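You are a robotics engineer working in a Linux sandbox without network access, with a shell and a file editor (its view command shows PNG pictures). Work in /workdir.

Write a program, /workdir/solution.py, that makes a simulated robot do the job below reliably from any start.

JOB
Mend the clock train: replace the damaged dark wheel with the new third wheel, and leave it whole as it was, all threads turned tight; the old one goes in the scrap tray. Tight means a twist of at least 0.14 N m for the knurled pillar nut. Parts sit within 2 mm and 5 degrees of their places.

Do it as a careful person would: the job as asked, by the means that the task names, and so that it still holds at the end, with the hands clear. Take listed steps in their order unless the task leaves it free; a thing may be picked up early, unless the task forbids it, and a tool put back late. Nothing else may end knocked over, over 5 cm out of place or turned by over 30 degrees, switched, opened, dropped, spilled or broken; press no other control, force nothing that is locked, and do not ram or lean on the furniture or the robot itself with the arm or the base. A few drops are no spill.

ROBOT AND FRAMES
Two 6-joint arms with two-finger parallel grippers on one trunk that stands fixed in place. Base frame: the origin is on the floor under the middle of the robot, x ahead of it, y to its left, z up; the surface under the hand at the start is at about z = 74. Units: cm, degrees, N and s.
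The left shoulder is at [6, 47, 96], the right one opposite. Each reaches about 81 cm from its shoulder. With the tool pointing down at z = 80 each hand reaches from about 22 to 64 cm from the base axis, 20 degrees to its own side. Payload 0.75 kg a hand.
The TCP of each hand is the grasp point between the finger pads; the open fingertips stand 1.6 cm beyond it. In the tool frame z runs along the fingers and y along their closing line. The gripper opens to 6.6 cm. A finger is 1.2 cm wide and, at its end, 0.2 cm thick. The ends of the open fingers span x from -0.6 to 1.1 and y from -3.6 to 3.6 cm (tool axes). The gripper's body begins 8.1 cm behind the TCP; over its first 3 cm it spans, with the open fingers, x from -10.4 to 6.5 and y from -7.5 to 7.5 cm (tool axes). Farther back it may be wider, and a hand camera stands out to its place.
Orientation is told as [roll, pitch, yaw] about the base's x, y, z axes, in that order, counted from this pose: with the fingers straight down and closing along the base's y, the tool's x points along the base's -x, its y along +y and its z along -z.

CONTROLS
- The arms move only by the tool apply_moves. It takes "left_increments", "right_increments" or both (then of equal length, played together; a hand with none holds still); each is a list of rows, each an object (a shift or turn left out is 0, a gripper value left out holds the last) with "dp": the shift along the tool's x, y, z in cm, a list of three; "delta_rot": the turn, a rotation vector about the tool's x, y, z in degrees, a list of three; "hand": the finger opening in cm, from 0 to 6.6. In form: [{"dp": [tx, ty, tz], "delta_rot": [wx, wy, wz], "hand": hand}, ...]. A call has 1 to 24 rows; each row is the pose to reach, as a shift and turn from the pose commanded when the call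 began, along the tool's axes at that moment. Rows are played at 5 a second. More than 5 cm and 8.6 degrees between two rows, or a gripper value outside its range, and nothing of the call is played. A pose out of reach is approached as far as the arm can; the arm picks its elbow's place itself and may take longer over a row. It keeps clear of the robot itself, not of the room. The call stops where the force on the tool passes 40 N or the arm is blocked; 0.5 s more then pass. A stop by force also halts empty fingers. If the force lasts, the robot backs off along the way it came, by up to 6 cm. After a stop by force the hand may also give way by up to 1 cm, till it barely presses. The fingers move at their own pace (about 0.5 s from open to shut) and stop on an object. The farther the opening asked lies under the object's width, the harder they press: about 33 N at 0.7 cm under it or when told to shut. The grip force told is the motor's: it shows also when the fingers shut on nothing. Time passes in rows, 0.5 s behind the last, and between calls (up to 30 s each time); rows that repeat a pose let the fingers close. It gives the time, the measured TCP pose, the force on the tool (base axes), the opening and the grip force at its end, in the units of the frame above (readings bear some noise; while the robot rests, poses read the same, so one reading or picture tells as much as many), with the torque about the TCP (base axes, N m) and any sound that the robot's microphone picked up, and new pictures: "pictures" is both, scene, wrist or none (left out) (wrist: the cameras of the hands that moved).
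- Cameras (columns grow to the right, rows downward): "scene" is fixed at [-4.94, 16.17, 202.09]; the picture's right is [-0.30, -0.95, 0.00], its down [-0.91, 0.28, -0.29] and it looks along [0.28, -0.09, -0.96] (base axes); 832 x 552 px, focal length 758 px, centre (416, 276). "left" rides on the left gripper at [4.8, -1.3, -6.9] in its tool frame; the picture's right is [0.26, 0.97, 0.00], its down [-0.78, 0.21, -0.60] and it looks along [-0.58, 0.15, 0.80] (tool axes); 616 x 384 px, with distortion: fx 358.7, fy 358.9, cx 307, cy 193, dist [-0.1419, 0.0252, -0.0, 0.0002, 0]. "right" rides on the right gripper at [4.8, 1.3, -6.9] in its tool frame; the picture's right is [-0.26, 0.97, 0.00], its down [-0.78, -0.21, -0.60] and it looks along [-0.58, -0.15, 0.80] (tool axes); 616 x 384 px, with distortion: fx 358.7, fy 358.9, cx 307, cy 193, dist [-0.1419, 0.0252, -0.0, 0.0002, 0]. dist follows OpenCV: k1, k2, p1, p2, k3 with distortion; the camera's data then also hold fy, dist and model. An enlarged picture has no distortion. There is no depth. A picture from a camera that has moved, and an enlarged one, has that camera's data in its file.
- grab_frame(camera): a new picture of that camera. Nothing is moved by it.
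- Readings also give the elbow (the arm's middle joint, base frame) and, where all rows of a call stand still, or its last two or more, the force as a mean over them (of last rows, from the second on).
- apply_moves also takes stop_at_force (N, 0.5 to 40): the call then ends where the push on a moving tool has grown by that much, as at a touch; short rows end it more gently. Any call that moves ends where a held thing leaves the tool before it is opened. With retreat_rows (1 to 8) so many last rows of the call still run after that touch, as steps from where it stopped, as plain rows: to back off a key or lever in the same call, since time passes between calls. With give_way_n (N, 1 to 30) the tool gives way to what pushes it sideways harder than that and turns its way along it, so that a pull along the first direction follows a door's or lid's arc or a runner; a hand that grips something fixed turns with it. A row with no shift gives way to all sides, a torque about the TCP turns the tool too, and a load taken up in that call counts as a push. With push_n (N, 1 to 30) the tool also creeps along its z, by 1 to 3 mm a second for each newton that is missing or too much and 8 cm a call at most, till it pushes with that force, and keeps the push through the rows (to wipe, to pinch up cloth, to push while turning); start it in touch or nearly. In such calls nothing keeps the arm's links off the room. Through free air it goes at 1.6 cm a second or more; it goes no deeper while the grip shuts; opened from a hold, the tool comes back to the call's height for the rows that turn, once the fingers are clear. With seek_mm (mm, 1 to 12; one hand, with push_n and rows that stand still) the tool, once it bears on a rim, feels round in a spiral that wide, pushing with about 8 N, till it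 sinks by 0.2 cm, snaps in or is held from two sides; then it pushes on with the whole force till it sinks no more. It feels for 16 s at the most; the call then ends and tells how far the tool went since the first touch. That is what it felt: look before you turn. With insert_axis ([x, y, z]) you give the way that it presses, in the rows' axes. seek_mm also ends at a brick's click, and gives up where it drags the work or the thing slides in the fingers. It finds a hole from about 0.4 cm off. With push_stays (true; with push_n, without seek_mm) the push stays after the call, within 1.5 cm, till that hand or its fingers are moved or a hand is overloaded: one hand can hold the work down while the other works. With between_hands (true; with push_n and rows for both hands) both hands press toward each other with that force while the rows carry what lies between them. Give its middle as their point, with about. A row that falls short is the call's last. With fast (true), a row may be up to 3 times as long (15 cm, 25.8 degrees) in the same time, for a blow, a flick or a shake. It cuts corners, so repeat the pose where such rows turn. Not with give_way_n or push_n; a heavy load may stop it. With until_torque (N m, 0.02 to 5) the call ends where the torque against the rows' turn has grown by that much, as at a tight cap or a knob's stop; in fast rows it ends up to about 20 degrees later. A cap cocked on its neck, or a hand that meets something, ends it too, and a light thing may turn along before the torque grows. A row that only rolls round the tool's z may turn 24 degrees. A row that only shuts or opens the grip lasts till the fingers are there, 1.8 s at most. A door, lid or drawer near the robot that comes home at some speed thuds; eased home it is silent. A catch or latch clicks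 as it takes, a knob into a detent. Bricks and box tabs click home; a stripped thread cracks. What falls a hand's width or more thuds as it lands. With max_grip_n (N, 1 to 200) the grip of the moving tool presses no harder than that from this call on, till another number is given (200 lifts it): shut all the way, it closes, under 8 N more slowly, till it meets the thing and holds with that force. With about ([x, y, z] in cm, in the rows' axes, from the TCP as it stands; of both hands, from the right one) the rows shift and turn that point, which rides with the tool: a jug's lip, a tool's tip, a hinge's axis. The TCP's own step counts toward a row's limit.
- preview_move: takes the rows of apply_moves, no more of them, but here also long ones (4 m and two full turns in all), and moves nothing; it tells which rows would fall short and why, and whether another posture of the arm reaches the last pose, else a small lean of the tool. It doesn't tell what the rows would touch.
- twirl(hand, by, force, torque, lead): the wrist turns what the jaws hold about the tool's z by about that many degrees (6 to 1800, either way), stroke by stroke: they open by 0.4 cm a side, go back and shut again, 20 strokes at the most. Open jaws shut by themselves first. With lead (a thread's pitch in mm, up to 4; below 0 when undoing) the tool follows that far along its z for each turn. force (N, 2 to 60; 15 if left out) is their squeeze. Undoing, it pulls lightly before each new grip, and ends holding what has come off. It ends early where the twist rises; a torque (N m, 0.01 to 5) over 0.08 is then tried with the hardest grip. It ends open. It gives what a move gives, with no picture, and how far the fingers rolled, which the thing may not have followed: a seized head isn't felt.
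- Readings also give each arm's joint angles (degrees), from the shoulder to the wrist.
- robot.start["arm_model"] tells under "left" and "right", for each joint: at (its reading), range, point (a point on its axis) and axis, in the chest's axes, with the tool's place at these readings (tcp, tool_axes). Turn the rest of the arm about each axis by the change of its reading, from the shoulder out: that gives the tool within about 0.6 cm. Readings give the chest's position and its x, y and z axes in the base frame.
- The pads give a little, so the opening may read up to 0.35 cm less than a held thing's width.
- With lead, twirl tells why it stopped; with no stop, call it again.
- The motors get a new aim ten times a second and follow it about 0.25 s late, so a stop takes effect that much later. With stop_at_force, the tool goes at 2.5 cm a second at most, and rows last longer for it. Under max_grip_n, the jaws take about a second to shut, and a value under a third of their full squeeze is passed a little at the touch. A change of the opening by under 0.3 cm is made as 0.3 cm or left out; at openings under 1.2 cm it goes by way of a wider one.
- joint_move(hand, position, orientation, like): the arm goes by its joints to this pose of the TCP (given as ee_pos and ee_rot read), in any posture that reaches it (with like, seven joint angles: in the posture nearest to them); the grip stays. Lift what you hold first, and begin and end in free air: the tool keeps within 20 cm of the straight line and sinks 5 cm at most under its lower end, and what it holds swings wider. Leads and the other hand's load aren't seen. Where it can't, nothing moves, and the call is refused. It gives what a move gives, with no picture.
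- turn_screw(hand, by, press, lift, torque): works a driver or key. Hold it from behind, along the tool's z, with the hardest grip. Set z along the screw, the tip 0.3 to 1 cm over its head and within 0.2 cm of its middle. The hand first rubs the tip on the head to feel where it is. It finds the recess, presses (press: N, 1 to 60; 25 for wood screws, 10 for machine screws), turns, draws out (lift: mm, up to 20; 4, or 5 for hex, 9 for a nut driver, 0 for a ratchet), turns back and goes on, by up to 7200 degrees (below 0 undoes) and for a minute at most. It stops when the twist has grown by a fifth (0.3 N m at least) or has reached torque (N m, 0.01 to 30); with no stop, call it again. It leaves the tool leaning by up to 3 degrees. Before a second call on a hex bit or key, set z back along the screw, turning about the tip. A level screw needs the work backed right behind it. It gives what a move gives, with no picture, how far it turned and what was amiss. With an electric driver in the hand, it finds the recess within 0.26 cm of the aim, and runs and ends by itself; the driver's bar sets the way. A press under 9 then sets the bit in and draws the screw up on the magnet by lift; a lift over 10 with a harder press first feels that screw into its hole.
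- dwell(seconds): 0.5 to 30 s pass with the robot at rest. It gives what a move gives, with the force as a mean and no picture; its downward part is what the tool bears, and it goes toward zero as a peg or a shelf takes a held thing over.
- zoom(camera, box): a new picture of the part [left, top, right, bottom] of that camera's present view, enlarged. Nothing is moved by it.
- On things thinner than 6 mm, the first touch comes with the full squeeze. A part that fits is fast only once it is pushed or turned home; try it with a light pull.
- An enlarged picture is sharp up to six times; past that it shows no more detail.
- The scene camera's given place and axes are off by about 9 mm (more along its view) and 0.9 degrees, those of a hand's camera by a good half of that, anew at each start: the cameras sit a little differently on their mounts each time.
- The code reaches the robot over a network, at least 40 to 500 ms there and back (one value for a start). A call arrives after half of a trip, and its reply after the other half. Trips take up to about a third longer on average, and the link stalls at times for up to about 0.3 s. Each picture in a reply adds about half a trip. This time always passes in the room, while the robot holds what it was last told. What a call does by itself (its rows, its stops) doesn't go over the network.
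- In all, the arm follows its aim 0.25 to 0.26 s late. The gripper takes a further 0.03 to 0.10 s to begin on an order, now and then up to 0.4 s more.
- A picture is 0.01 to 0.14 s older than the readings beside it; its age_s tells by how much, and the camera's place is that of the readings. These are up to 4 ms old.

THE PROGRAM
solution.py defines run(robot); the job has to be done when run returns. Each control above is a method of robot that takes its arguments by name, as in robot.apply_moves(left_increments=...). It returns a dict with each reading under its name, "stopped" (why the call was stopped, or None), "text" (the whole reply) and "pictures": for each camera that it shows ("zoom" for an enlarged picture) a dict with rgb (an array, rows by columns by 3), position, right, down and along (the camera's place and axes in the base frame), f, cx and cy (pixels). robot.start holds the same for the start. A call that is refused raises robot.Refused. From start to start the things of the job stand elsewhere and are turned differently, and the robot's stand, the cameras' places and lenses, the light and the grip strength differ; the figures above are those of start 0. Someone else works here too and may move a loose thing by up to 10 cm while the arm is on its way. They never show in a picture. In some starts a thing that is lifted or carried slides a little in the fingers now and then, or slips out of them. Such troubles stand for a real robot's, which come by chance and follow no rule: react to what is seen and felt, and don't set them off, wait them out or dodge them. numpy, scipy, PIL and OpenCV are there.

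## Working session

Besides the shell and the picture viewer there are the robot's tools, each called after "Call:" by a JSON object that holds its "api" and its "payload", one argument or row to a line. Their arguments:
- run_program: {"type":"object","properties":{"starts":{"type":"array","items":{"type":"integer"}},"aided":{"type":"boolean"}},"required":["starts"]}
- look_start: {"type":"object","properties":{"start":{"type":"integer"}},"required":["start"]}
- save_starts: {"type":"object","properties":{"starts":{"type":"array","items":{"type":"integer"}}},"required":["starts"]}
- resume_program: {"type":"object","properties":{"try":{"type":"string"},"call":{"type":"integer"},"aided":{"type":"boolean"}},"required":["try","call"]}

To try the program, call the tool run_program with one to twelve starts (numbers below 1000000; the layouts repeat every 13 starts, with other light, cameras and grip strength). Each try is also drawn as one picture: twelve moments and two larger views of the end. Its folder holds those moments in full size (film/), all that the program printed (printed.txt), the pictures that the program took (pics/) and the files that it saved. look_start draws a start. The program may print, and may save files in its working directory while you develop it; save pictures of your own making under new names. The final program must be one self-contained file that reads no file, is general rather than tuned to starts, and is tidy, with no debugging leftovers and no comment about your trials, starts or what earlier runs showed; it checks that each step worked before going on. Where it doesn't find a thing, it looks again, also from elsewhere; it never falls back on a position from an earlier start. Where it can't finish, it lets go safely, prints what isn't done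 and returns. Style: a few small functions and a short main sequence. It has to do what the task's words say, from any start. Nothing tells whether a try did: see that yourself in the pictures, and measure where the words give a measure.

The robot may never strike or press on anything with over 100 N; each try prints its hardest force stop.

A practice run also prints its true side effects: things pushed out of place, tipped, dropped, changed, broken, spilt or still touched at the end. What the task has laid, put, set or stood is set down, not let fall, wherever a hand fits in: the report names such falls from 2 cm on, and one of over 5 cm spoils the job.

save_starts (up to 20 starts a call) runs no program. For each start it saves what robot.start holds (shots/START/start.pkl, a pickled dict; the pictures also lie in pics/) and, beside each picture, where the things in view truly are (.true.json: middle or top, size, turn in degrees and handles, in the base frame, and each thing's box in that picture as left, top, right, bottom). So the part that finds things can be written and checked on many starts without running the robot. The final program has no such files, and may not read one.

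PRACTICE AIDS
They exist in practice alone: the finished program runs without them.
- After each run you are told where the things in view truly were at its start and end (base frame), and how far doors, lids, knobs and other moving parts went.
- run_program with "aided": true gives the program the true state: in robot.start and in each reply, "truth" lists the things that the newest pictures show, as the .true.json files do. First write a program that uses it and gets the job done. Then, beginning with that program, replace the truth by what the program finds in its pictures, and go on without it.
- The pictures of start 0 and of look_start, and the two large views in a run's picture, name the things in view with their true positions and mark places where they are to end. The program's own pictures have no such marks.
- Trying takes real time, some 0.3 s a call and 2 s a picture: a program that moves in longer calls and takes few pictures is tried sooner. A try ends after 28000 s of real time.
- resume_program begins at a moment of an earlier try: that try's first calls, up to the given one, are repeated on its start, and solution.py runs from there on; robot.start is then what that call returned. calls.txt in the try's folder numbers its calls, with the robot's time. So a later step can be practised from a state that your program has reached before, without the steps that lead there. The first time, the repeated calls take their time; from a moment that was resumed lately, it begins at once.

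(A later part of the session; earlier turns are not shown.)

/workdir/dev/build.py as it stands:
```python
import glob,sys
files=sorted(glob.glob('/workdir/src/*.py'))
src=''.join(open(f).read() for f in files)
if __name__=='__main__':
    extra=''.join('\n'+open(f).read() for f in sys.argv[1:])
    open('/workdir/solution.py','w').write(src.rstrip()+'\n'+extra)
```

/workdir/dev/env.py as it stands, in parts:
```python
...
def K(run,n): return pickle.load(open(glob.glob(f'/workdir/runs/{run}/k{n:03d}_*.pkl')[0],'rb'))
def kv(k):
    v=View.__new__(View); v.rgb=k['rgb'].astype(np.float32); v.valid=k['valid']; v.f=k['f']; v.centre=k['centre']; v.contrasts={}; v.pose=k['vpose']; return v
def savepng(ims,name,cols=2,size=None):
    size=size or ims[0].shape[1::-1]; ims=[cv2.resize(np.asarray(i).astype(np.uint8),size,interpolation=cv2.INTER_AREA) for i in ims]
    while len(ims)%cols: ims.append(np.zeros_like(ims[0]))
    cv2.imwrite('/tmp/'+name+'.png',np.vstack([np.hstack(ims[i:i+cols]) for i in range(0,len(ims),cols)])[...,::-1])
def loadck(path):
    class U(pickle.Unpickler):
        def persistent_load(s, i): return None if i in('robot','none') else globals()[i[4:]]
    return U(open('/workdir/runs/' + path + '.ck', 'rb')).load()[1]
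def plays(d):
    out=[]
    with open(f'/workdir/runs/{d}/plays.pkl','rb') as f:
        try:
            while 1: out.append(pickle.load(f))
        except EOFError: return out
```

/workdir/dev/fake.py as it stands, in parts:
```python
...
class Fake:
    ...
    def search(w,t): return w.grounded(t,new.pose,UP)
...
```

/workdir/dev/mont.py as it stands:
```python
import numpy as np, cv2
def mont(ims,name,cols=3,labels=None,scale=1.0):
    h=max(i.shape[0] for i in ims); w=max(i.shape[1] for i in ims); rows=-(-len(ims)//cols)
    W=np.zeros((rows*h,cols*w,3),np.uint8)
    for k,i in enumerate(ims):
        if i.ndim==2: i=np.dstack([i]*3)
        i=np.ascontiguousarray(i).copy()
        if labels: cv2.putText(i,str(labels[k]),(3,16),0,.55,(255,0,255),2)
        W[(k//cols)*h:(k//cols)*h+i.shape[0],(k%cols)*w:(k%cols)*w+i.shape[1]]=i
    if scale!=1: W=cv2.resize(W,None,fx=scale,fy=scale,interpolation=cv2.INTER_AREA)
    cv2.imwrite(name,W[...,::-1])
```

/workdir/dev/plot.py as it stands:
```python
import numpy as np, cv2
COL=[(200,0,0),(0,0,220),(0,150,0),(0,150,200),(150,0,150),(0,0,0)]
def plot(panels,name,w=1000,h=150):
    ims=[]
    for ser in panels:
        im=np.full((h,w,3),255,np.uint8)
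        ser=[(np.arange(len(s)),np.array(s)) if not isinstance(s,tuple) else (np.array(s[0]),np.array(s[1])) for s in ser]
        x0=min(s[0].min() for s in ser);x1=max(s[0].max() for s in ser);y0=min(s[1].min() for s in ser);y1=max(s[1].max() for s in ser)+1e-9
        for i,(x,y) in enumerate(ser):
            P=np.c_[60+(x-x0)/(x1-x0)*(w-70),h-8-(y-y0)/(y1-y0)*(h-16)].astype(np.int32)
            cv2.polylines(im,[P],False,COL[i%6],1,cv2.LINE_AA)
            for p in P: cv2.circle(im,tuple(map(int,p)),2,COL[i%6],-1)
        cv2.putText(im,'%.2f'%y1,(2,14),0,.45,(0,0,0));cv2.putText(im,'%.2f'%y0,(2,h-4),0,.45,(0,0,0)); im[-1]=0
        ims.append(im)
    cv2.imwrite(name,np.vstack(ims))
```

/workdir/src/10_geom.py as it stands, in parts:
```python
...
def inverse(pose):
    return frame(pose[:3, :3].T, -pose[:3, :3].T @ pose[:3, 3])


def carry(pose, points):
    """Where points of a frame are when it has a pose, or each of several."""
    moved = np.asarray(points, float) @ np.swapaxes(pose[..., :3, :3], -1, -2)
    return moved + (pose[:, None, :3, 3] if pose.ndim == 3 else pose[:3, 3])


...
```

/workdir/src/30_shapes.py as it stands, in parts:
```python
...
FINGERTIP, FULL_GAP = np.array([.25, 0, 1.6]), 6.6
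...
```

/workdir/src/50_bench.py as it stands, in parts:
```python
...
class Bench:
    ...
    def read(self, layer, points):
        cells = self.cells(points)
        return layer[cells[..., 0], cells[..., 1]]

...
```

```bash
cd /workdir; for s in 112 113 114 115 116 117; do echo "#### $s"; grep -E "^(DROP|   wheels|   found| LODGED| STRAI|Trying|Stopped|==|CRASH)" runs/044_start$s/log.txt | sed -n '4,$p' | cut -c1-210; done
```

```text
#### 112
   wheels [('thi', 60)]
   found False [-12.39 -12.41   0.7 ] tilt 0
== take_out second pillar nut t 216.4 00:57
== take_out train bridge t 317.2 01:00
== take_out escape wheel t 344.4 01:01
Trying again: the escape wheel slipped out of the fingers.
DROP escape wheel from [ 5.32  0.01 13.68] truth [([7.0, -2.2, 3.4], 70)] base [[41.0, -17.0]]
   wheels [('thi', 60), ('esc', 70), ('dam', 11)]
 LODGED [47, 48, 49] escape wheel (array([ 39.65, -17.59,  77.53]), 'tilt 77') [(array([ 39.48, -17.43,  77.4 ]), 70)]
   found False [ 7.   -1.96  3.53] tilt 77
Trying again: the escape wheel is nowhere to be seen.
DROP escape wheel from natural truth [([7.0, -2.2, 3.4], 71)] base [[41.0, -17.0]]
   wheels [('thi', 60), ('esc', 71), ('dam', 11)]
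 LODGED [97, 98, 99] escape wheel (array([ 50.32, -18.07,  82.02]), 'tilt 101') [(array([ 39.48, -17.43,  77.4 ]), 71)]
   found False [-0.23  5.9   8.02] tilt 101
Trying again: the escape wheel is nowhere to be seen.
DROP escape wheel from natural truth [([7.0, -2.2, 3.4], 71)] base [[41.0, -17.0]]
   wheels [('thi', 60), ('esc', 71), ('dam', 11)]
 LODGED [145, 146, 147] escape wheel (array([ 39.67, -17.54,  77.42]), 'tilt 78') [(array([ 39.48, -17.43,  77.4 ]), 71)]
   found False [ 6.95 -1.98  3.42] tilt 78
== scrap damaged wheel t 748.7 01:15
 STRAIGHTEN damaged wheel 10.5 [('thi', 60), ('esc', 71), ('dam', 11)] t 758.4
Trying again: the damaged wheel slipped out of the fingers.
DROP damaged wheel from [ 3.39 -0.42 14.84] truth [([3.0, 0.1, 4.9], 6)] base [[46.0, -16.0]]
   wheels [('thi', 60), ('esc', 71), ('dam', 6)]
 LODGED [176, 177, 178] damaged wheel (array([ 40.85, -31.11,  78.36]), 'tilt 98') [(array([ 43.89, -16.24,  78.9 ]), 6)]
   found False [15.68  8.48  4.36] tilt 98
Trying again: the damaged wheel is nowhere to be seen.
DROP damaged wheel from natural truth [([3.0, 0.1, 4.9], 6)] base [[46.0, -16.0]]
   wheels [('thi', 60), ('esc', 71), ('dam', 6)]
 LODGED [226, 227, 228] damaged wheel (array([ 59.13, -12.15,  77.47]), 'tilt 94') [(array([ 43.89, -16.24,  78.9 ]), 6)]
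   found False [-10.66   7.91   3.47] tilt 94
Trying again: the damaged wheel lies out of reach.
DROP damaged wheel from natural truth [([3.0, 0.1, 4.9], 6)] base [[46.0, -16.0]]
   wheels [('thi', 60), ('esc', 71), ('dam', 6)]
 LODGED [250, 251, 252] damaged wheel (array([ 55.26, -17.76,  76.38]), 'tilt 103') [(array([ 43.89, -16.24,  78.9 ]), 6)]
   found False [-3.96  9.16  2.38] tilt 103
Stopped the damaged wheel lies out of reach
#### 113
== take_out escape wheel t 312.9 01:00
Trying again: the escape wheel slipped out of the fingers.
DROP escape wheel from [5.32 0.1  8.96] truth [([5.5, -3.5, 2.8], 84)] base [[41.0, -15.0]]
   wheels [('thi', 60), ('esc', 84)]
 LODGED [44, 45, 46] escape wheel (array([ 40.33, -14.46,  76.85]), 'tilt 88') [(array([ 40.34, -14.39,  76.8 ]), 84)]
   found False [ 5.57 -3.49  2.85] tilt 88
== scrap damaged wheel t 419.6 01:04
Trying again: the damaged wheel slipped out of the fingers.
DROP damaged wheel from [ 4.07  0.32 19.69] truth [([2.3, 6.5, 2.1], 78)] base [[51.0, -20.0]]
   wheels [('thi', 60), ('esc', 71), ('dam', 78)]
   found False [2.04 6.82 2.  ] tilt 70
Trying again: the damaged wheel lies out of reach.
DROP damaged wheel from natural truth [([2.3, 6.5, 2.1], 78)] base [[51.0, -20.0]]
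   wheels [('thi', 60), ('esc', 71), ('dam', 78)]
   found False [2.04 6.83 1.99] tilt 70
Trying again: the damaged wheel lies out of reach.
DROP damaged wheel from natural truth [([2.3, 6.5, 2.1], 78)] base [[51.0, -20.0]]
   wheels [('thi', 60), ('esc', 71), ('dam', 78)]
   found False [2.07 6.85 2.  ] tilt 70
Stopped the damaged wheel lies out of reach
#### 114
== take_out escape wheel t 356.5 01:02
Trying again: the escape wheel slipped out of the fingers.
DROP escape wheel from [ 5.39 -0.07 11.24] truth [([-0.6, -8.4, 2.1], 129)] base [[46.0, -4.0]]
   wheels [('thi', 59), ('esc', 129)]
   found False [-0.57 -8.45  1.53] tilt 83
Trying again: the escape wheel could not be picked up.
DROP escape wheel from natural truth [([-0.6, -8.4, 2.1], 129)] base [[46.0, -4.0]]
   wheels [('thi', 59), ('esc', 129)]
   found False [-0.57 -8.45  1.53] tilt 83
Trying again: the escape wheel could not be picked up.
DROP escape wheel from natural truth [([-0.6, -8.4, 2.1], 129)] base [[46.0, -4.0]]
   wheels [('thi', 59), ('esc', 129)]
   found False [-0.57 -8.45  1.53] tilt 83
Stopped the escape wheel could not be picked up
#### 115
== take_out escape wheel t 277.3 00:59
Trying again: the escape wheel slipped out of the fingers.
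DROP escape wheel from [ 5.67  0.48 15.08] truth [([12.9, 5.6, 1.2], 70)] base [[44.0, -9.0]]
   wheels [('thi', 28), ('esc', 70), ('dam', 10)]
   found False [12.96  5.55  1.32] tilt 73
Trying again: the escape wheel lies out of reach.
DROP escape wheel from natural truth [([12.9, 5.6, 1.2], 70)] base [[44.0, -9.0]]
   wheels [('thi', 28), ('esc', 70), ('dam', 10)]
   found False [12.96  5.55  1.32] tilt 73
Trying again: the escape wheel lies out of reach.
DROP escape wheel from natural truth [([12.9, 5.6, 1.2], 70)] base [[44.0, -9.0]]
   wheels [('thi', 28), ('esc', 70), ('dam', 10)]
   found False [12.96  5.55  1.31] tilt 73
Stopped the escape wheel lies out of reach
#### 116
== take_out escape wheel t 287.8 00:59
Trying again: the escape wheel slipped out of the fingers.
DROP escape wheel from [ 3.46 -0.3  14.53] truth [([3.5, 7.0, 1.7], 87)] base [[46.0, 0.0]]
   wheels [('thi', 60), ('esc', 87)]
   found False [3.63 7.29 1.48] tilt 80
== scrap damaged wheel t 371.1 01:01
Trying again: the damaged wheel slipped out of the fingers.
DROP damaged wheel from [ 2.67  0.2  13.34] truth [([2.8, 2.6, 3.9], 58)] base [[41.0, 1.0]]
   wheels [('thi', 60), ('esc', 71), ('dam', 58)]
 LODGED [53, 54, 55, 56, 57] damaged wheel (array([40.81,  0.33, 77.94]), 'tilt 60') [(array([40.85,  0.34, 77.9 ]), 58)]
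   found False [2.81 2.55 3.94] tilt 60
Trying again: a place is out of the right arm's reach.
DROP damaged wheel from natural truth [([2.8, 2.6, 3.9], 58)] base [[41.0, 1.0]]
   wheels [('thi', 60), ('esc', 71), ('dam', 58)]
 LODGED [82, 83, 84, 85, 86] damaged wheel (array([40.82,  0.35, 77.96]), 'tilt 59') [(array([40.85,  0.34, 77.9 ]), 58)]
   found False [2.79 2.57 3.96] tilt 59
== fit new wheel t 616.0 01:10
== fit escape wheel t 704.5 01:13
Trying again: the escape wheel slipped out of the fingers.
DROP escape wheel from [5.48 0.03 6.18] truth [([3.9, -10.1, 1.4], 76)] base [[28.0, 0.0]]
   wheels [('esc', 76), ('dam', 60)]
 LODGED [157, 158, 159, 160, 161] escape wheel (array([35.97,  2.49, 78.67]), 'tilt 73') [(array([28.15, -0.68, 75.4 ]), 76)]
   found False [ 0.68 -2.29  4.67] tilt 73
Trying again: the escape wheel lies out of reach.
DROP escape wheel from natural truth [([3.9, -10.1, 1.4], 76)] base [[28.0, 0.0]]
   wheels [('esc', 76), ('dam', 60)]
 LODGED [185, 186, 187, 188, 189] escape wheel (array([35.99,  2.4 , 78.63]), 'tilt 74') [(array([28.15, -0.68, 75.4 ]), 76)]
   found False [ 0.77 -2.27  4.63] tilt 74
Trying again: the escape wheel lies out of reach.
DROP escape wheel from natural truth [([3.9, -10.1, 1.4], 76)] base [[28.0, 0.0]]
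   wheels [('esc', 76), ('dam', 60)]
 LODGED [213, 214, 215, 216, 217] escape wheel (array([35.97,  2.48, 78.66]), 'tilt 71') [(array([28.15, -0.68, 75.4 ]), 76)]
   found False [ 0.69 -2.3   4.66] tilt 71
Stopped the escape wheel lies out of reach
#### 117
== take_out escape wheel t 254.7 00:58
Trying again: the escape wheel slipped out of the fingers.
DROP escape wheel from [ 5.68  0.12 10.78] truth [([5.6, 0.0, 4.9], 0)] base [[38.0, -2.0]]
   wheels [('thi', 60)]
 LODGED [45, 46, 47, 48, 49] escape wheel (array([49.2 , -5.99, 76.63]), 'tilt 112') [(array([39.78, -2.37, 78.9 ]), 0)]
   found False [9.24 9.41 2.63] tilt 112
Trying again: the escape wheel lies out of reach.
DROP escape wheel from natural truth [([5.6, 0.0, 4.9], 0)] base [[38.0, -2.0]]
   wheels [('thi', 60)]
 LODGED [73, 74, 75, 76, 77] escape wheel (array([49.25, -5.46, 76.74]), 'tilt 75') [(array([39.78, -2.37, 78.9 ]), 0)]
   found False [8.71 9.46 2.74] tilt 75
Trying again: the escape wheel is nowhere to be seen.
DROP escape wheel from natural truth [([5.6, 0.0, 4.9], 0)] base [[38.0, -2.0]]
   wheels [('thi', 60)]
 LODGED [127, 128, 129, 130, 131] escape wheel (array([49.33, -6.66, 76.3 ]), 'tilt 60') [(array([39.78, -2.37, 78.9 ]), 0)]
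   found False [9.9  9.54 2.3 ] tilt 60
Stopped the escape wheel is nowhere to be seen
```

```bash
cd /workdir; for s in 118 119 120 121 122 123; do echo "#### $s"; grep -E "^(DROP|   wheels|   found| LODGED| STRAI|Trying|Stopped|==|CRASH)" runs/044_start$s/log.txt | sed -n '4,$p' | cut -c1-210; done
```

```text
#### 118
== take_out escape wheel t 285.1 00:59
Trying again: the escape wheel slipped out of the fingers.
DROP escape wheel from [ 3.93  0.68 13.96] truth [([6.3, 0.4, 5.0], 16)] base [[39.0, -2.0]]
   wheels [('thi', 59), ('esc', 16)]
 LODGED [45, 46, 47, 48, 49] escape wheel (array([45.2 , -2.75, 75.46]), 'tilt 60') [(array([37.72, -2.57, 79.  ]), 16)]
   found False [6.44 7.89 1.46] tilt 60
Trying again: the escape wheel lies out of reach.
DROP escape wheel from natural truth [([6.3, 0.4, 5.0], 16)] base [[39.0, -2.0]]
   wheels [('thi', 59), ('esc', 16)]
 LODGED [73, 74, 75, 76, 77] escape wheel (array([45.39, -2.5 , 74.99]), 'tilt 64') [(array([37.72, -2.57, 79.  ]), 16)]
   found False [6.19 8.07 0.99] tilt 64
Trying again: the escape wheel lies out of reach.
DROP escape wheel from natural truth [([6.3, 0.4, 5.0], 16)] base [[39.0, -2.0]]
   wheels [('thi', 59), ('esc', 16)]
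 LODGED [101, 102, 103, 104, 105] escape wheel (array([45.12, -2.72, 75.61]), 'tilt 59') [(array([37.72, -2.57, 79.  ]), 16)]
   found False [6.42 7.81 1.61] tilt 59
Stopped the escape wheel lies out of reach
#### 119
== take_out escape wheel t 386.7 01:03
Trying again: the escape wheel slipped out of the fingers.
DROP escape wheel from [ 6.7  -1.91 13.87] truth [([4.1, 10.9, 1.2], 70)] base [[56.0, -21.0]]
   wheels [('cen', 3), ('thi', 60), ('esc', 70), ('dam', 9)]
   found False [ 3.95 10.88  1.3 ] tilt 72
Trying again: the escape wheel lies out of reach.
DROP escape wheel from natural truth [([4.1, 10.9, 1.2], 70)] base [[56.0, -21.0]]
   wheels [('cen', 3), ('thi', 60), ('esc', 70), ('dam', 9)]
   found False [ 3.94 10.88  1.3 ] tilt 72
Trying again: the escape wheel lies out of reach.
DROP escape wheel from natural truth [([4.1, 10.9, 1.2], 70)] base [[56.0, -21.0]]
   wheels [('cen', 3), ('thi', 60), ('esc', 70), ('dam', 9)]
   found False [ 3.94 10.88  1.3 ] tilt 72
Stopped the escape wheel lies out of reach
#### 120
== take_out escape wheel t 346.2 01:01
Trying again: the escape wheel slipped out of the fingers.
DROP escape wheel from [ 5.48  0.15 13.7 ] truth [([6.5, 1.3, 3.4], 70)] base [[48.0, -16.0]]
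   wheels [('thi', 60), ('esc', 70)]
 LODGED [44, 45, 46] escape wheel (array([ 47.9 , -17.56,  77.22]), 'tilt 75') [(array([ 47.88, -17.65,  77.4 ]), 70)]
   found False [6.43 1.22 3.22] tilt 75
== scrap damaged wheel t 471.8 01:06
 STRAIGHTEN damaged wheel 10.4 [('cen', 3), ('thi', 60), ('esc', 70), ('dam', 9)] t 477.3
Trying again: the damaged wheel slipped out of the fingers.
DROP damaged wheel from [ 2.65  0.24 10.19] truth [([2.8, -0.1, 4.9], 0)] base [[49.0, -12.0]]
   wheels [('thi', 60), ('esc', 70)]
 LODGED [75, 76, 77] damaged wheel (array([ 52.42, -12.28,  78.75]), 'tilt 91') [(array([ 49.6 , -14.06,  78.9 ]), 0)]
   found False [-0.5   0.64  4.75] tilt 91
Trying again: the damaged wheel lies out of reach.
DROP damaged wheel from natural truth [([2.8, -0.1, 4.9], 0)] base [[49.0, -12.0]]
   wheels [('thi', 60), ('esc', 70)]
 LODGED [99, 100, 101] damaged wheel (array([ 52.38, -12.31,  78.84]), 'tilt 91') [(array([ 49.6 , -14.06,  78.9 ]), 0)]
   found False [-0.45  0.63  4.84] tilt 91
Trying again: the damaged wheel lies out of reach.
DROP damaged wheel from natural truth [([2.8, -0.1, 4.9], 0)] base [[49.0, -12.0]]
   wheels [('thi', 60), ('esc', 70)]
 LODGED [123, 124, 125] damaged wheel (array([ 52.44, -12.29,  78.7 ]), 'tilt 89') [(array([ 49.6 , -14.06,  78.9 ]), 0)]
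   found False [-0.51  0.66  4.7 ] tilt 89
Stopped the damaged wheel lies out of reach
#### 121
== take_out escape wheel t 274.7 00:58
Trying again: the escape wheel slipped out of the fingers.
DROP escape wheel from [ 5.62 -0.05  8.7 ] truth [([5.6, 0.0, 4.9], 0)] base [[38.0, -2.0]]
   wheels [('thi', 60)]
 LODGED [45, 46, 47, 48, 49] escape wheel (array([ 36.11, -11.9 ,  75.48]), 'tilt 86') [(array([38.2 , -0.73, 78.9 ]), 0)]
   found False [16.73 -2.25  1.48] tilt 86
Trying again: the escape wheel lies out of reach.
DROP escape wheel from natural truth [([5.6, 0.0, 4.9], 0)] base [[38.0, -2.0]]
   wheels [('thi', 60)]
 LODGED [79, 80, 81, 82, 83] escape wheel (array([38.01, -0.72, 82.08]), 'tilt 82') [(array([38.2 , -0.73, 78.9 ]), 0)]
   found False [ 5.59 -0.18  8.08] tilt 82
Trying again: the escape wheel is nowhere to be seen.
DROP escape wheel from natural truth [([5.6, 0.0, 4.9], 0)] base [[38.0, -2.0]]
   wheels [('thi', 60)]
 LODGED [131, 132, 133, 134, 135] escape wheel (array([38.07, -0.94, 81.98]), 'tilt 96') [(array([38.2 , -0.73, 78.9 ]), 0)]
   found False [ 5.8  -0.13  7.98] tilt 96
Stopped the escape wheel lies out of reach
#### 122
== take_out escape wheel t 263.6 00:58
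Trying again: the escape wheel slipped out of the fingers.
DROP escape wheel from [ 5.41  0.07 13.68] truth [([7.8, 3.1, 2.8], 84)] base [[42.0, -14.0]]
   wheels [('thi', 60), ('esc', 84), ('dam', 12)]
 LODGED [45, 46, 47, 48, 49] escape wheel (array([ 42.17, -14.05,  76.92]), 'tilt 87') [(array([ 42.26, -14.07,  76.8 ]), 84)]
   found False [7.78 3.01 2.92] tilt 87
Trying again: the escape wheel is nowhere to be seen.
DROP escape wheel from natural truth [([7.8, 3.1, 2.7], 85)] base [[42.0, -14.0]]
   wheels [('thi', 60), ('esc', 85), ('dam', 12)]
 LODGED [97, 98, 99, 100, 101] escape wheel (array([ 42.17, -14.06,  76.86]), 'tilt 87') [(array([ 42.26, -14.07,  76.7 ]), 85)]
   found False [7.79 3.01 2.86] tilt 87
Trying again: the escape wheel is nowhere to be seen.
DROP escape wheel from natural truth [([7.8, 3.1, 2.7], 85)] base [[42.0, -14.0]]
   wheels [('thi', 60), ('esc', 85), ('dam', 12)]
 LODGED [149, 150, 151, 152, 153] escape wheel (array([ 42.15, -14.11,  76.8 ]), 'tilt 86') [(array([ 42.26, -14.07,  76.7 ]), 85)]
   found False [7.84 2.99 2.8 ] tilt 86
Stopped the escape wheel is nowhere to be seen
#### 123
== take_out escape wheel t 274.2 00:58
Trying again: the escape wheel slipped out of the fingers.
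DROP escape wheel from [5.67 0.21 8.74] truth [([5.6, -0.0, 4.9], 0)] base [[38.0, -2.0]]
   wheels [('thi', 60)]
 LODGED [46, 47, 48, 49, 50] escape wheel (array([38.53, -4.55, 82.01]), 'tilt 96') [(array([38.66, -4.38, 78.9 ]), 0)]
   found False [ 5.78 -0.12  8.01] tilt 96
Trying again: the escape wheel is nowhere to be seen.
DROP escape wheel from natural truth [([5.6, -0.0, 4.9], 0)] base [[38.0, -2.0]]
   wheels [('thi', 60)]
 LODGED [100, 101, 102, 103, 104] escape wheel (array([38.51, -4.56, 82.03]), 'tilt 97') [(array([38.66, -4.38, 78.9 ]), 0)]
   found False [ 5.78 -0.15  8.03] tilt 97
Trying again: the escape wheel is nowhere to be seen.
DROP escape wheel from natural truth [([5.6, -0.0, 4.9], 0)] base [[38.0, -2.0]]
   wheels [('thi', 60)]
 LODGED [154, 155, 156, 157, 158] escape wheel (array([38.52, -4.56, 82.04]), 'tilt 98') [(array([38.66, -4.38, 78.9 ]), 0)]
   found False [ 5.78 -0.13  8.04] tilt 98
Stopped the escape wheel is nowhere to be seen
```

```bash
cd /workdir; awk '/LODGED/{c++} c==1' runs/044_start112/log.txt | head -24 | cut -c1-190; echo ......; awk '/LODGED/{c++} c==1' runs/044_start122/log.txt | head -18 | cut -c1-190; echo .....;  awk '/LODGED/{c++} c==1' runs/044_start116/log.txt | head -14 | cut -c1-190
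```

```text
 LODGED [47, 48, 49] escape wheel (array([ 39.65, -17.59,  77.53]), 'tilt 77') [(array([ 39.48, -17.43,  77.4 ]), 70)]
   found False [ 7.   -1.96  3.53] tilt 77
  rest r spare 1.25 None  cpu 0.0
  rest r spare 1.25 None  cpu 0.0
  rest r spare 1.25 None  cpu 0.0
  rest r spare 1.25 None  cpu 0.0
  rest r spare 1.25 None  cpu 0.0
  rest l spare 1.25 None  cpu 0.0
  rest l spare 1.25 None  cpu 0.0
  rest l spare 1.25 None  cpu 0.0
  rest r spare 0.5 [ 27.   -11.5   75.24] tool tilt 10 slack 14.3 cpu 0.1
  sight k50 r t 440.4 True [-0.04  0.06 -0.02  0.46  0.38  0.1 ] sup 0.94 n 298 sd [0.03 0.05 0.06]
  settle True [ 0.02 -0.11 -0.02] [-0.2  -0.08 -0.4 ] dt 0.0
  rest r spare 1.25 None  cpu 0.0
  rest r spare 1.25 None  cpu 0.0
  rest r spare 1.25 None  cpu 0.0
  rest r spare 1.25 None  cpu 0.0
  rest r spare 1.25 None  cpu 0.0
  rest l spare 1.25 None  cpu 0.0
  rest l spare 1.25 None  cpu 0.0
  rest l spare 1.25 None  cpu 0.0
  rest r spare 0.5 [ 27.   -11.5   75.24] tool tilt 10 slack 14.3 cpu 0.1
  sight k51 r t 449.3 True [-0.02  0.01 -0.03  0.04  0.07 -0.03] sup 0.85 n 296 sd [0.03 0.03 0.04]
  spot k52 escape wheel False [ 37.11 -15.58  75.2 ] az 53 tilt 71 sup 0.26 n 25 cpu 0.5
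......
 LODGED [45, 46, 47, 48, 49] escape wheel (array([ 42.17, -14.05,  76.92]), 'tilt 87') [(array([ 42.26, -14.07,  76.8 ]), 84)]
   found False [7.78 3.01 2.92] tilt 87
  rest r spare 1.25 None  cpu 0.1
  rest r spare 0.5 [ 48.   -20.5   75.24] tool tilt 10 slack 15.9 cpu 0.1
  sight k50 r t 371.5 True [ 0.12 -0.03  0.05  0.24 -0.38  0.17] sup 0.76 n 231 sd [0.04 0.04 0.05]
  settle True [-0.04  0.01 -0.05] [ 0.02  0.   -0.08] dt 1.8
  rest r spare 1.25 None  cpu 0.1
  rest r spare 0.5 [ 48.   -20.5   75.24] tool tilt 10 slack 15.9 cpu 0.1
  sight k51 r t 381.9 True [ 0.02  0.03  0.01 -0.26 -0.15  0.12] sup 0.77 n 265 sd [0.03 0.03 0.04]
  spot k52 escape wheel False [ 44.37 -11.29  75.36] az 76 tilt 71 sup 0.22 n 32 cpu 0.6
  sight k53 r t 385.0 True [-0.09 -0.08 -0.02  0.07  0.02 -0.15] sup 0.75 n 234 sd [0.04 0.03 0.05]
  spot k54 escape wheel False [ 44.68 -11.7   76.22] az -123 tilt 128 sup 0.27 n 29 cpu 0.6
  spot k55 escape wheel False [ 43.   -14.19  75.27] az -1 tilt 82 sup 0.92 n 36 cpu 0.6
  spot k56 escape wheel False [ 43.   -14.19  75.28] az -1 tilt 82 sup 0.93 n 40 cpu 0.5
  spot k57 escape wheel False [41.24  4.62 75.23] az -3 tilt 71 sup 0.24 n 23 cpu 0.6
  spot k58 escape wheel False [44.29 -5.58 75.22] az -100 tilt 70 sup 0.24 n 19 cpu 0.6
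  spot k59 escape wheel False [ 42.99 -14.18  75.26] az -2 tilt 82 sup 0.91 n 39 cpu 0.6
  spot k60 escape wheel False [ 43.23 -14.22  75.27] az -0 tilt 74 sup 0.73 n 38 cpu 0.6
.....
 LODGED [53, 54, 55, 56, 57] damaged wheel (array([40.81,  0.33, 77.94]), 'tilt 60') [(array([40.85,  0.34, 77.9 ]), 58)]
   found False [2.81 2.55 3.94] tilt 60
  rest l spare 1.25 None  cpu 0.0
  rest r spare 1.25 [ 35.15 -17.34  76.2 ] tool tilt 0 slack 17.5 cpu 0.0
  sight k58 r t 491.3 True [-0.32 -0.13 -0.04  0.06  0.28 -0.28] sup 0.87 n 331 sd [0.02 0.06 0.03]
Trying again: a place is out of the right arm's reach.
DROP damaged wheel from natural truth [([2.8, 2.6, 3.9], 58)] base [[41.0, 1.0]]
   wheels [('thi', 60), ('esc', 71), ('dam', 58)]
CHECKPOINT drop2 call 223 t 499.8
  spot k59 damaged wheel False [42.08 -0.11 75.8 ] az 3 tilt 45 sup 0.66 n 35 cpu 0.4
  spot k60 damaged wheel False [42.11 -0.23 75.7 ] az 7 tilt 46 sup 0.68 n 35 cpu 0.4
  spot k61 damaged wheel False [41.   -6.03 75.8 ] az 126 tilt 61 sup 0.40 n 14 cpu 0.4
  spot k62 damaged wheel False [41.9  -0.16 75.8 ] az 2 tilt 59 sup 0.85 n 27 cpu 0.4
  spot k63 damaged wheel False [41.52 12.06 75.8 ] az -171 tilt 61 sup 0.32 n 16 cpu 0.4
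```

```bash
cd /workdir; cat > /tmp/a.py <<'E'
exec(open('dev/env.py').read())
for s,t0,t1 in ((112,436,452),(122,368,384),(116,486,500)):
    w=loadck(f'044_start{s}/drop%d'%(2 if s==112 else 1 if s==122 else 2)); Mi=inverse(w.movement.pose)
    print(s)
    for p in plays(f'044_start{s}'):
        if t0<p['t']<t1: print(' ',p['t'],p['who'][:2],p['gap'],carry(Mi@p['p1'],FINGERTIP),'F',p['F1'],p['stopped'],'z',(Mi@p['p1'])[:3,2],'y',(Mi@p['p1'])[:3,1])
savepng([K('044_start112',50)['rgb'],K('044_start112',51)['rgb'],K('044_start122',50)['rgb'],K('044_start122',51)['rgb']],'a')
E
python3 /tmp/a.py
```

```text
112
  440.4 ['line', 'close_on'] 1.6 [ 7.77 -3.88  6.41] F [0.9 0.  1.2] None z [-0.16  0.25 -0.96] y [-0.94 -0.32  0.08]
  441.9 ['line', 'close_on'] None [ 7.76 -3.83  3.78] F [0.3 0.4 1.9] None z [-0.16  0.25 -0.95] y [-0.94 -0.32  0.08]
  443.4 ['grip', 'close_on'] 0 [ 7.68 -3.87  3.77] F [-0.5  0.3  6.7] None z [-0.17  0.24 -0.95] y [-0.94 -0.32  0.08]
  444.7 ['grip', 'close_on'] 1.6 [ 7.73 -3.91  3.69] F [0.2 0.7 0.9] None z [-0.17  0.24 -0.96] y [-0.94 -0.32  0.09]
  446.0 ['line', 'close_on'] None [ 7.51 -3.96  8.04] F [-0.2 -0.1 -2.1] None z [-0.18  0.24 -0.95] y [-0.94 -0.32  0.1 ]
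  447.3 ['travel', 'find_near'] 4.1 [ 7.64 -4.04  8.01] F [ 0.8  1.  -0.4] None z [-0.17  0.24 -0.96] y [-0.94 -0.33  0.09]
  449.3 ['travel', 'find_near'] 4.1 [ 9.22 -3.89 10.67] F [ 0.5  1.9 -0.8] None z [-0.25  0.15 -0.96] y [-0.72 -0.69  0.08]
122
  371.5 ['line', 'close_on'] 1.6 [8.03 5.01 5.13] F [-4.7 -2.9  0.4] None z [-0.03 -0.45 -0.89] y [ 1.   -0.02 -0.02]
  372.9 ['line', 'close_on'] None [8.09 4.87 2.44] F [-1.7 -1.6  1.7] None z [-0.03 -0.45 -0.89] y [ 1.   -0.03 -0.02]
  374.4 ['settle', 'close_on'] None [7.94 5.04 2.61] F [ 2.1  0.5 -1.7] None z [-0.04 -0.45 -0.89] y [ 1.   -0.03 -0.03]
  375.3 ['settle', 'close_on'] None [7.82 5.07 2.76] F [ 0.5 -0.5 -0.4] None z [-0.04 -0.45 -0.89] y [ 1.   -0.03 -0.03]
  376.2 ['grip', 'close_on'] 0 [7.81 5.08 2.78] F [-0.9 -1.6  0. ] None z [-0.04 -0.45 -0.89] y [ 1.   -0.03 -0.03]
  377.5 ['grip', 'close_on'] 1.6 [7.77 5.12 2.79] F [ 0.5  0.2 -0.9] None z [-0.04 -0.44 -0.89] y [ 1.   -0.03 -0.03]
  378.8 ['line', 'close_on'] None [7.82 5.1  6.75] F [ 0.9  0.6 -1.7] None z [-0.04 -0.45 -0.89] y [ 1.   -0.03 -0.03]
  380.1 ['travel', 'find_near'] 4.1 [7.83 5.1  6.74] F [-0.7 -0.1  0.3] None z [-0.04 -0.45 -0.89] y [ 1.   -0.03 -0.03]
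  381.9 ['travel', 'find_near'] 4.1 [9.4  6.14 9.17] F [ 4.8  2.6 -0.9] None z [-0.22 -0.39 -0.89] y [ 0.9  -0.44 -0.03]
116
  491.3 ['grip', 'free_hand'] 2.6399999999999997 [ 2.36  3.87 10.64] F [-4.4 -6.1  3.7] None z [-0.05  0.02 -1.  ] y [-1.    0.    0.05]
  493.4 ['line', 'free_hand'] None [ 2.95  3.43 11.64] F [ 6.1  7.1 -0.4] None z [-0.04  0.02 -1.  ] y [-1.    0.01  0.04]
  494.9 ['travel', 'park'] None [50.05  5.76 33.76] F [1.9 0.5 1.3] None z [ 0.    0.01 -1.  ] y [-1.  0. -0.]
  499.8 ['travel', 'outlooks'] 6.6 [ 28.19 -13.22  16.67] F [0.2 1.  1. ] None z [ 0.05 -0.11 -0.99] y [-0.89 -0.45  0.01]
```

View /tmp/a.png

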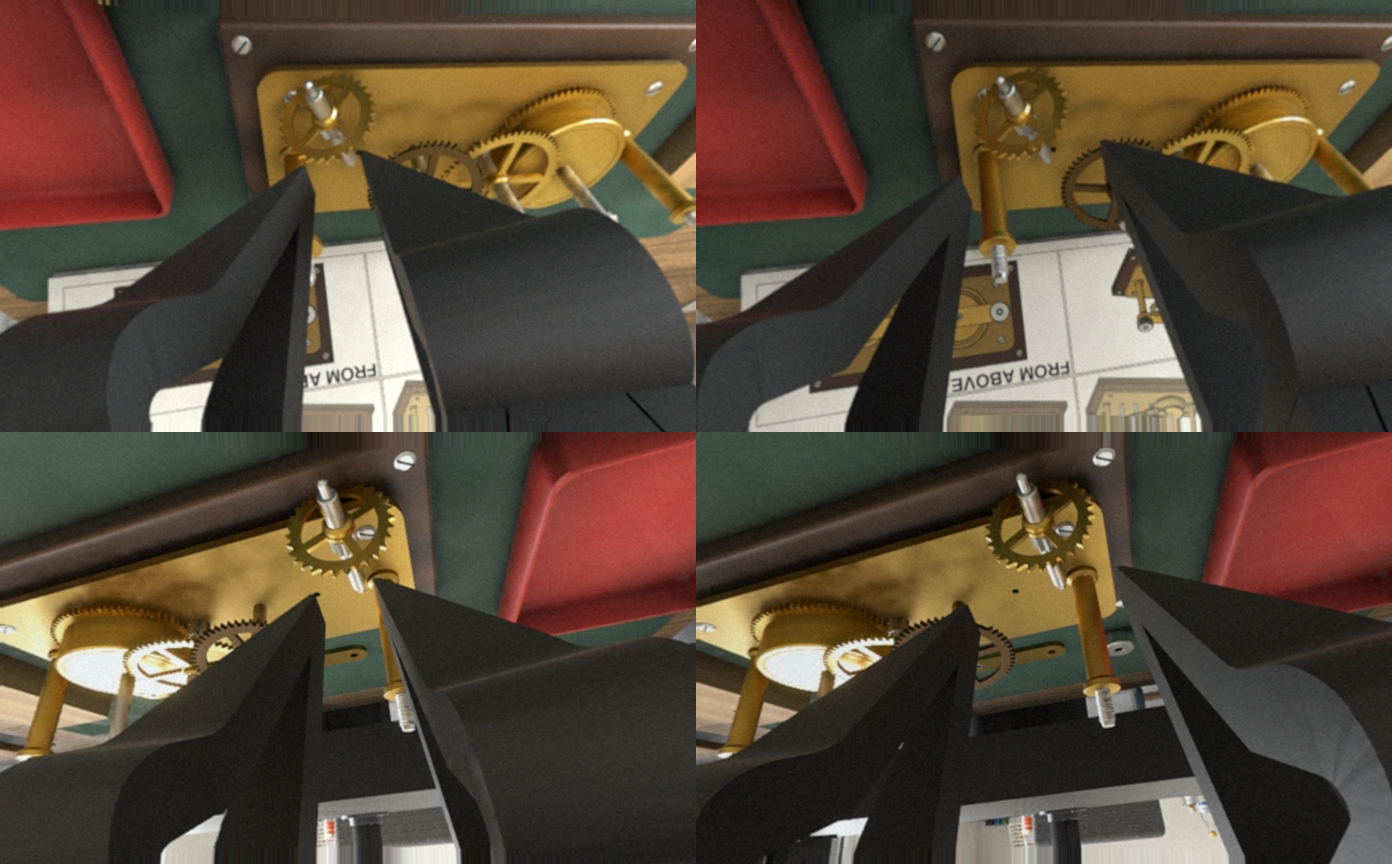

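```bash
cd /workdir; cat > /tmp/a.py <<'E'
exec(open('dev/env.py').read())
import re
ims=[]
for s in (113,114,115,116,119):
    L=open(f'runs/044_start{s}/log.txt').read().split('\n')
    i=max(j for j,l in enumerate(L) if l.startswith('DROP'))
    n=[int(re.search(r'k(\d+)',l)[1]) for l in L[i:] if 'spot k' in l][0]
    k=K(f'044_start{s}',n); v=kv(k); print(s,n,k['name'],[l[:120] for l in L[i:] if 'spot k' in l][:3])
    im=v.rgb.astype(np.uint8); ims.append(im)
savepng(ims,'a',2,(830,550))
E
python3 /tmp/a.py
```

```text
113 81 damaged wheel ['  spot k81 damaged wheel False [ 49.85 -19.41  75.74] az 164 tilt 71 sup 0.40 n 58 cpu 0.5', '  spot k82 damaged wheel False [ 49.88 -19.36  75.87] az 165 tilt 72 sup 0.41 n 60 cpu 0.5', '  spot k83 damaged wheel False [ 40.13 -22.44  75.77] az -34 tilt 57 sup 0.49 n 42 cpu 0.5']
114 80 escape wheel ['  spot k80 escape wheel True [46.52 -2.23 75.21] az 124 tilt 83 sup 0.57 n 75 cpu 0.5', '  spot k82 escape wheel True [46.5  -2.14 75.97] az 126 tilt 130 sup 0.82 n 115 cpu 0.5', '  spot k84 escape wheel False [46.32 -1.91 75.88] az 126 tilt 127 sup 0.56 n 30 cpu 0.5']
115 24 escape wheel ['  spot k24 escape wheel True [44.36 -9.2  75.04] az -107 tilt 73 sup 0.80 n 107 cpu 0.6']
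116 190 escape wheel ['  spot k190 escape wheel False [28.27 -0.82 75.2 ] az -47 tilt 72 sup 0.83 n 58 cpu 0.6', '  spot k191 escape wheel False [28.27 -0.81 75.19] az -46 tilt 73 sup 0.83 n 58 cpu 0.6', '  spot k192 escape wheel False [52.36 13.9  75.21] az 95 tilt 70 sup 0.14 n 18 cpu 0.6']
119 25 escape wheel ['  spot k25 escape wheel True [ 55.3  -19.36  75.01] az 45 tilt 72 sup 0.84 n 116 cpu 0.7']
```

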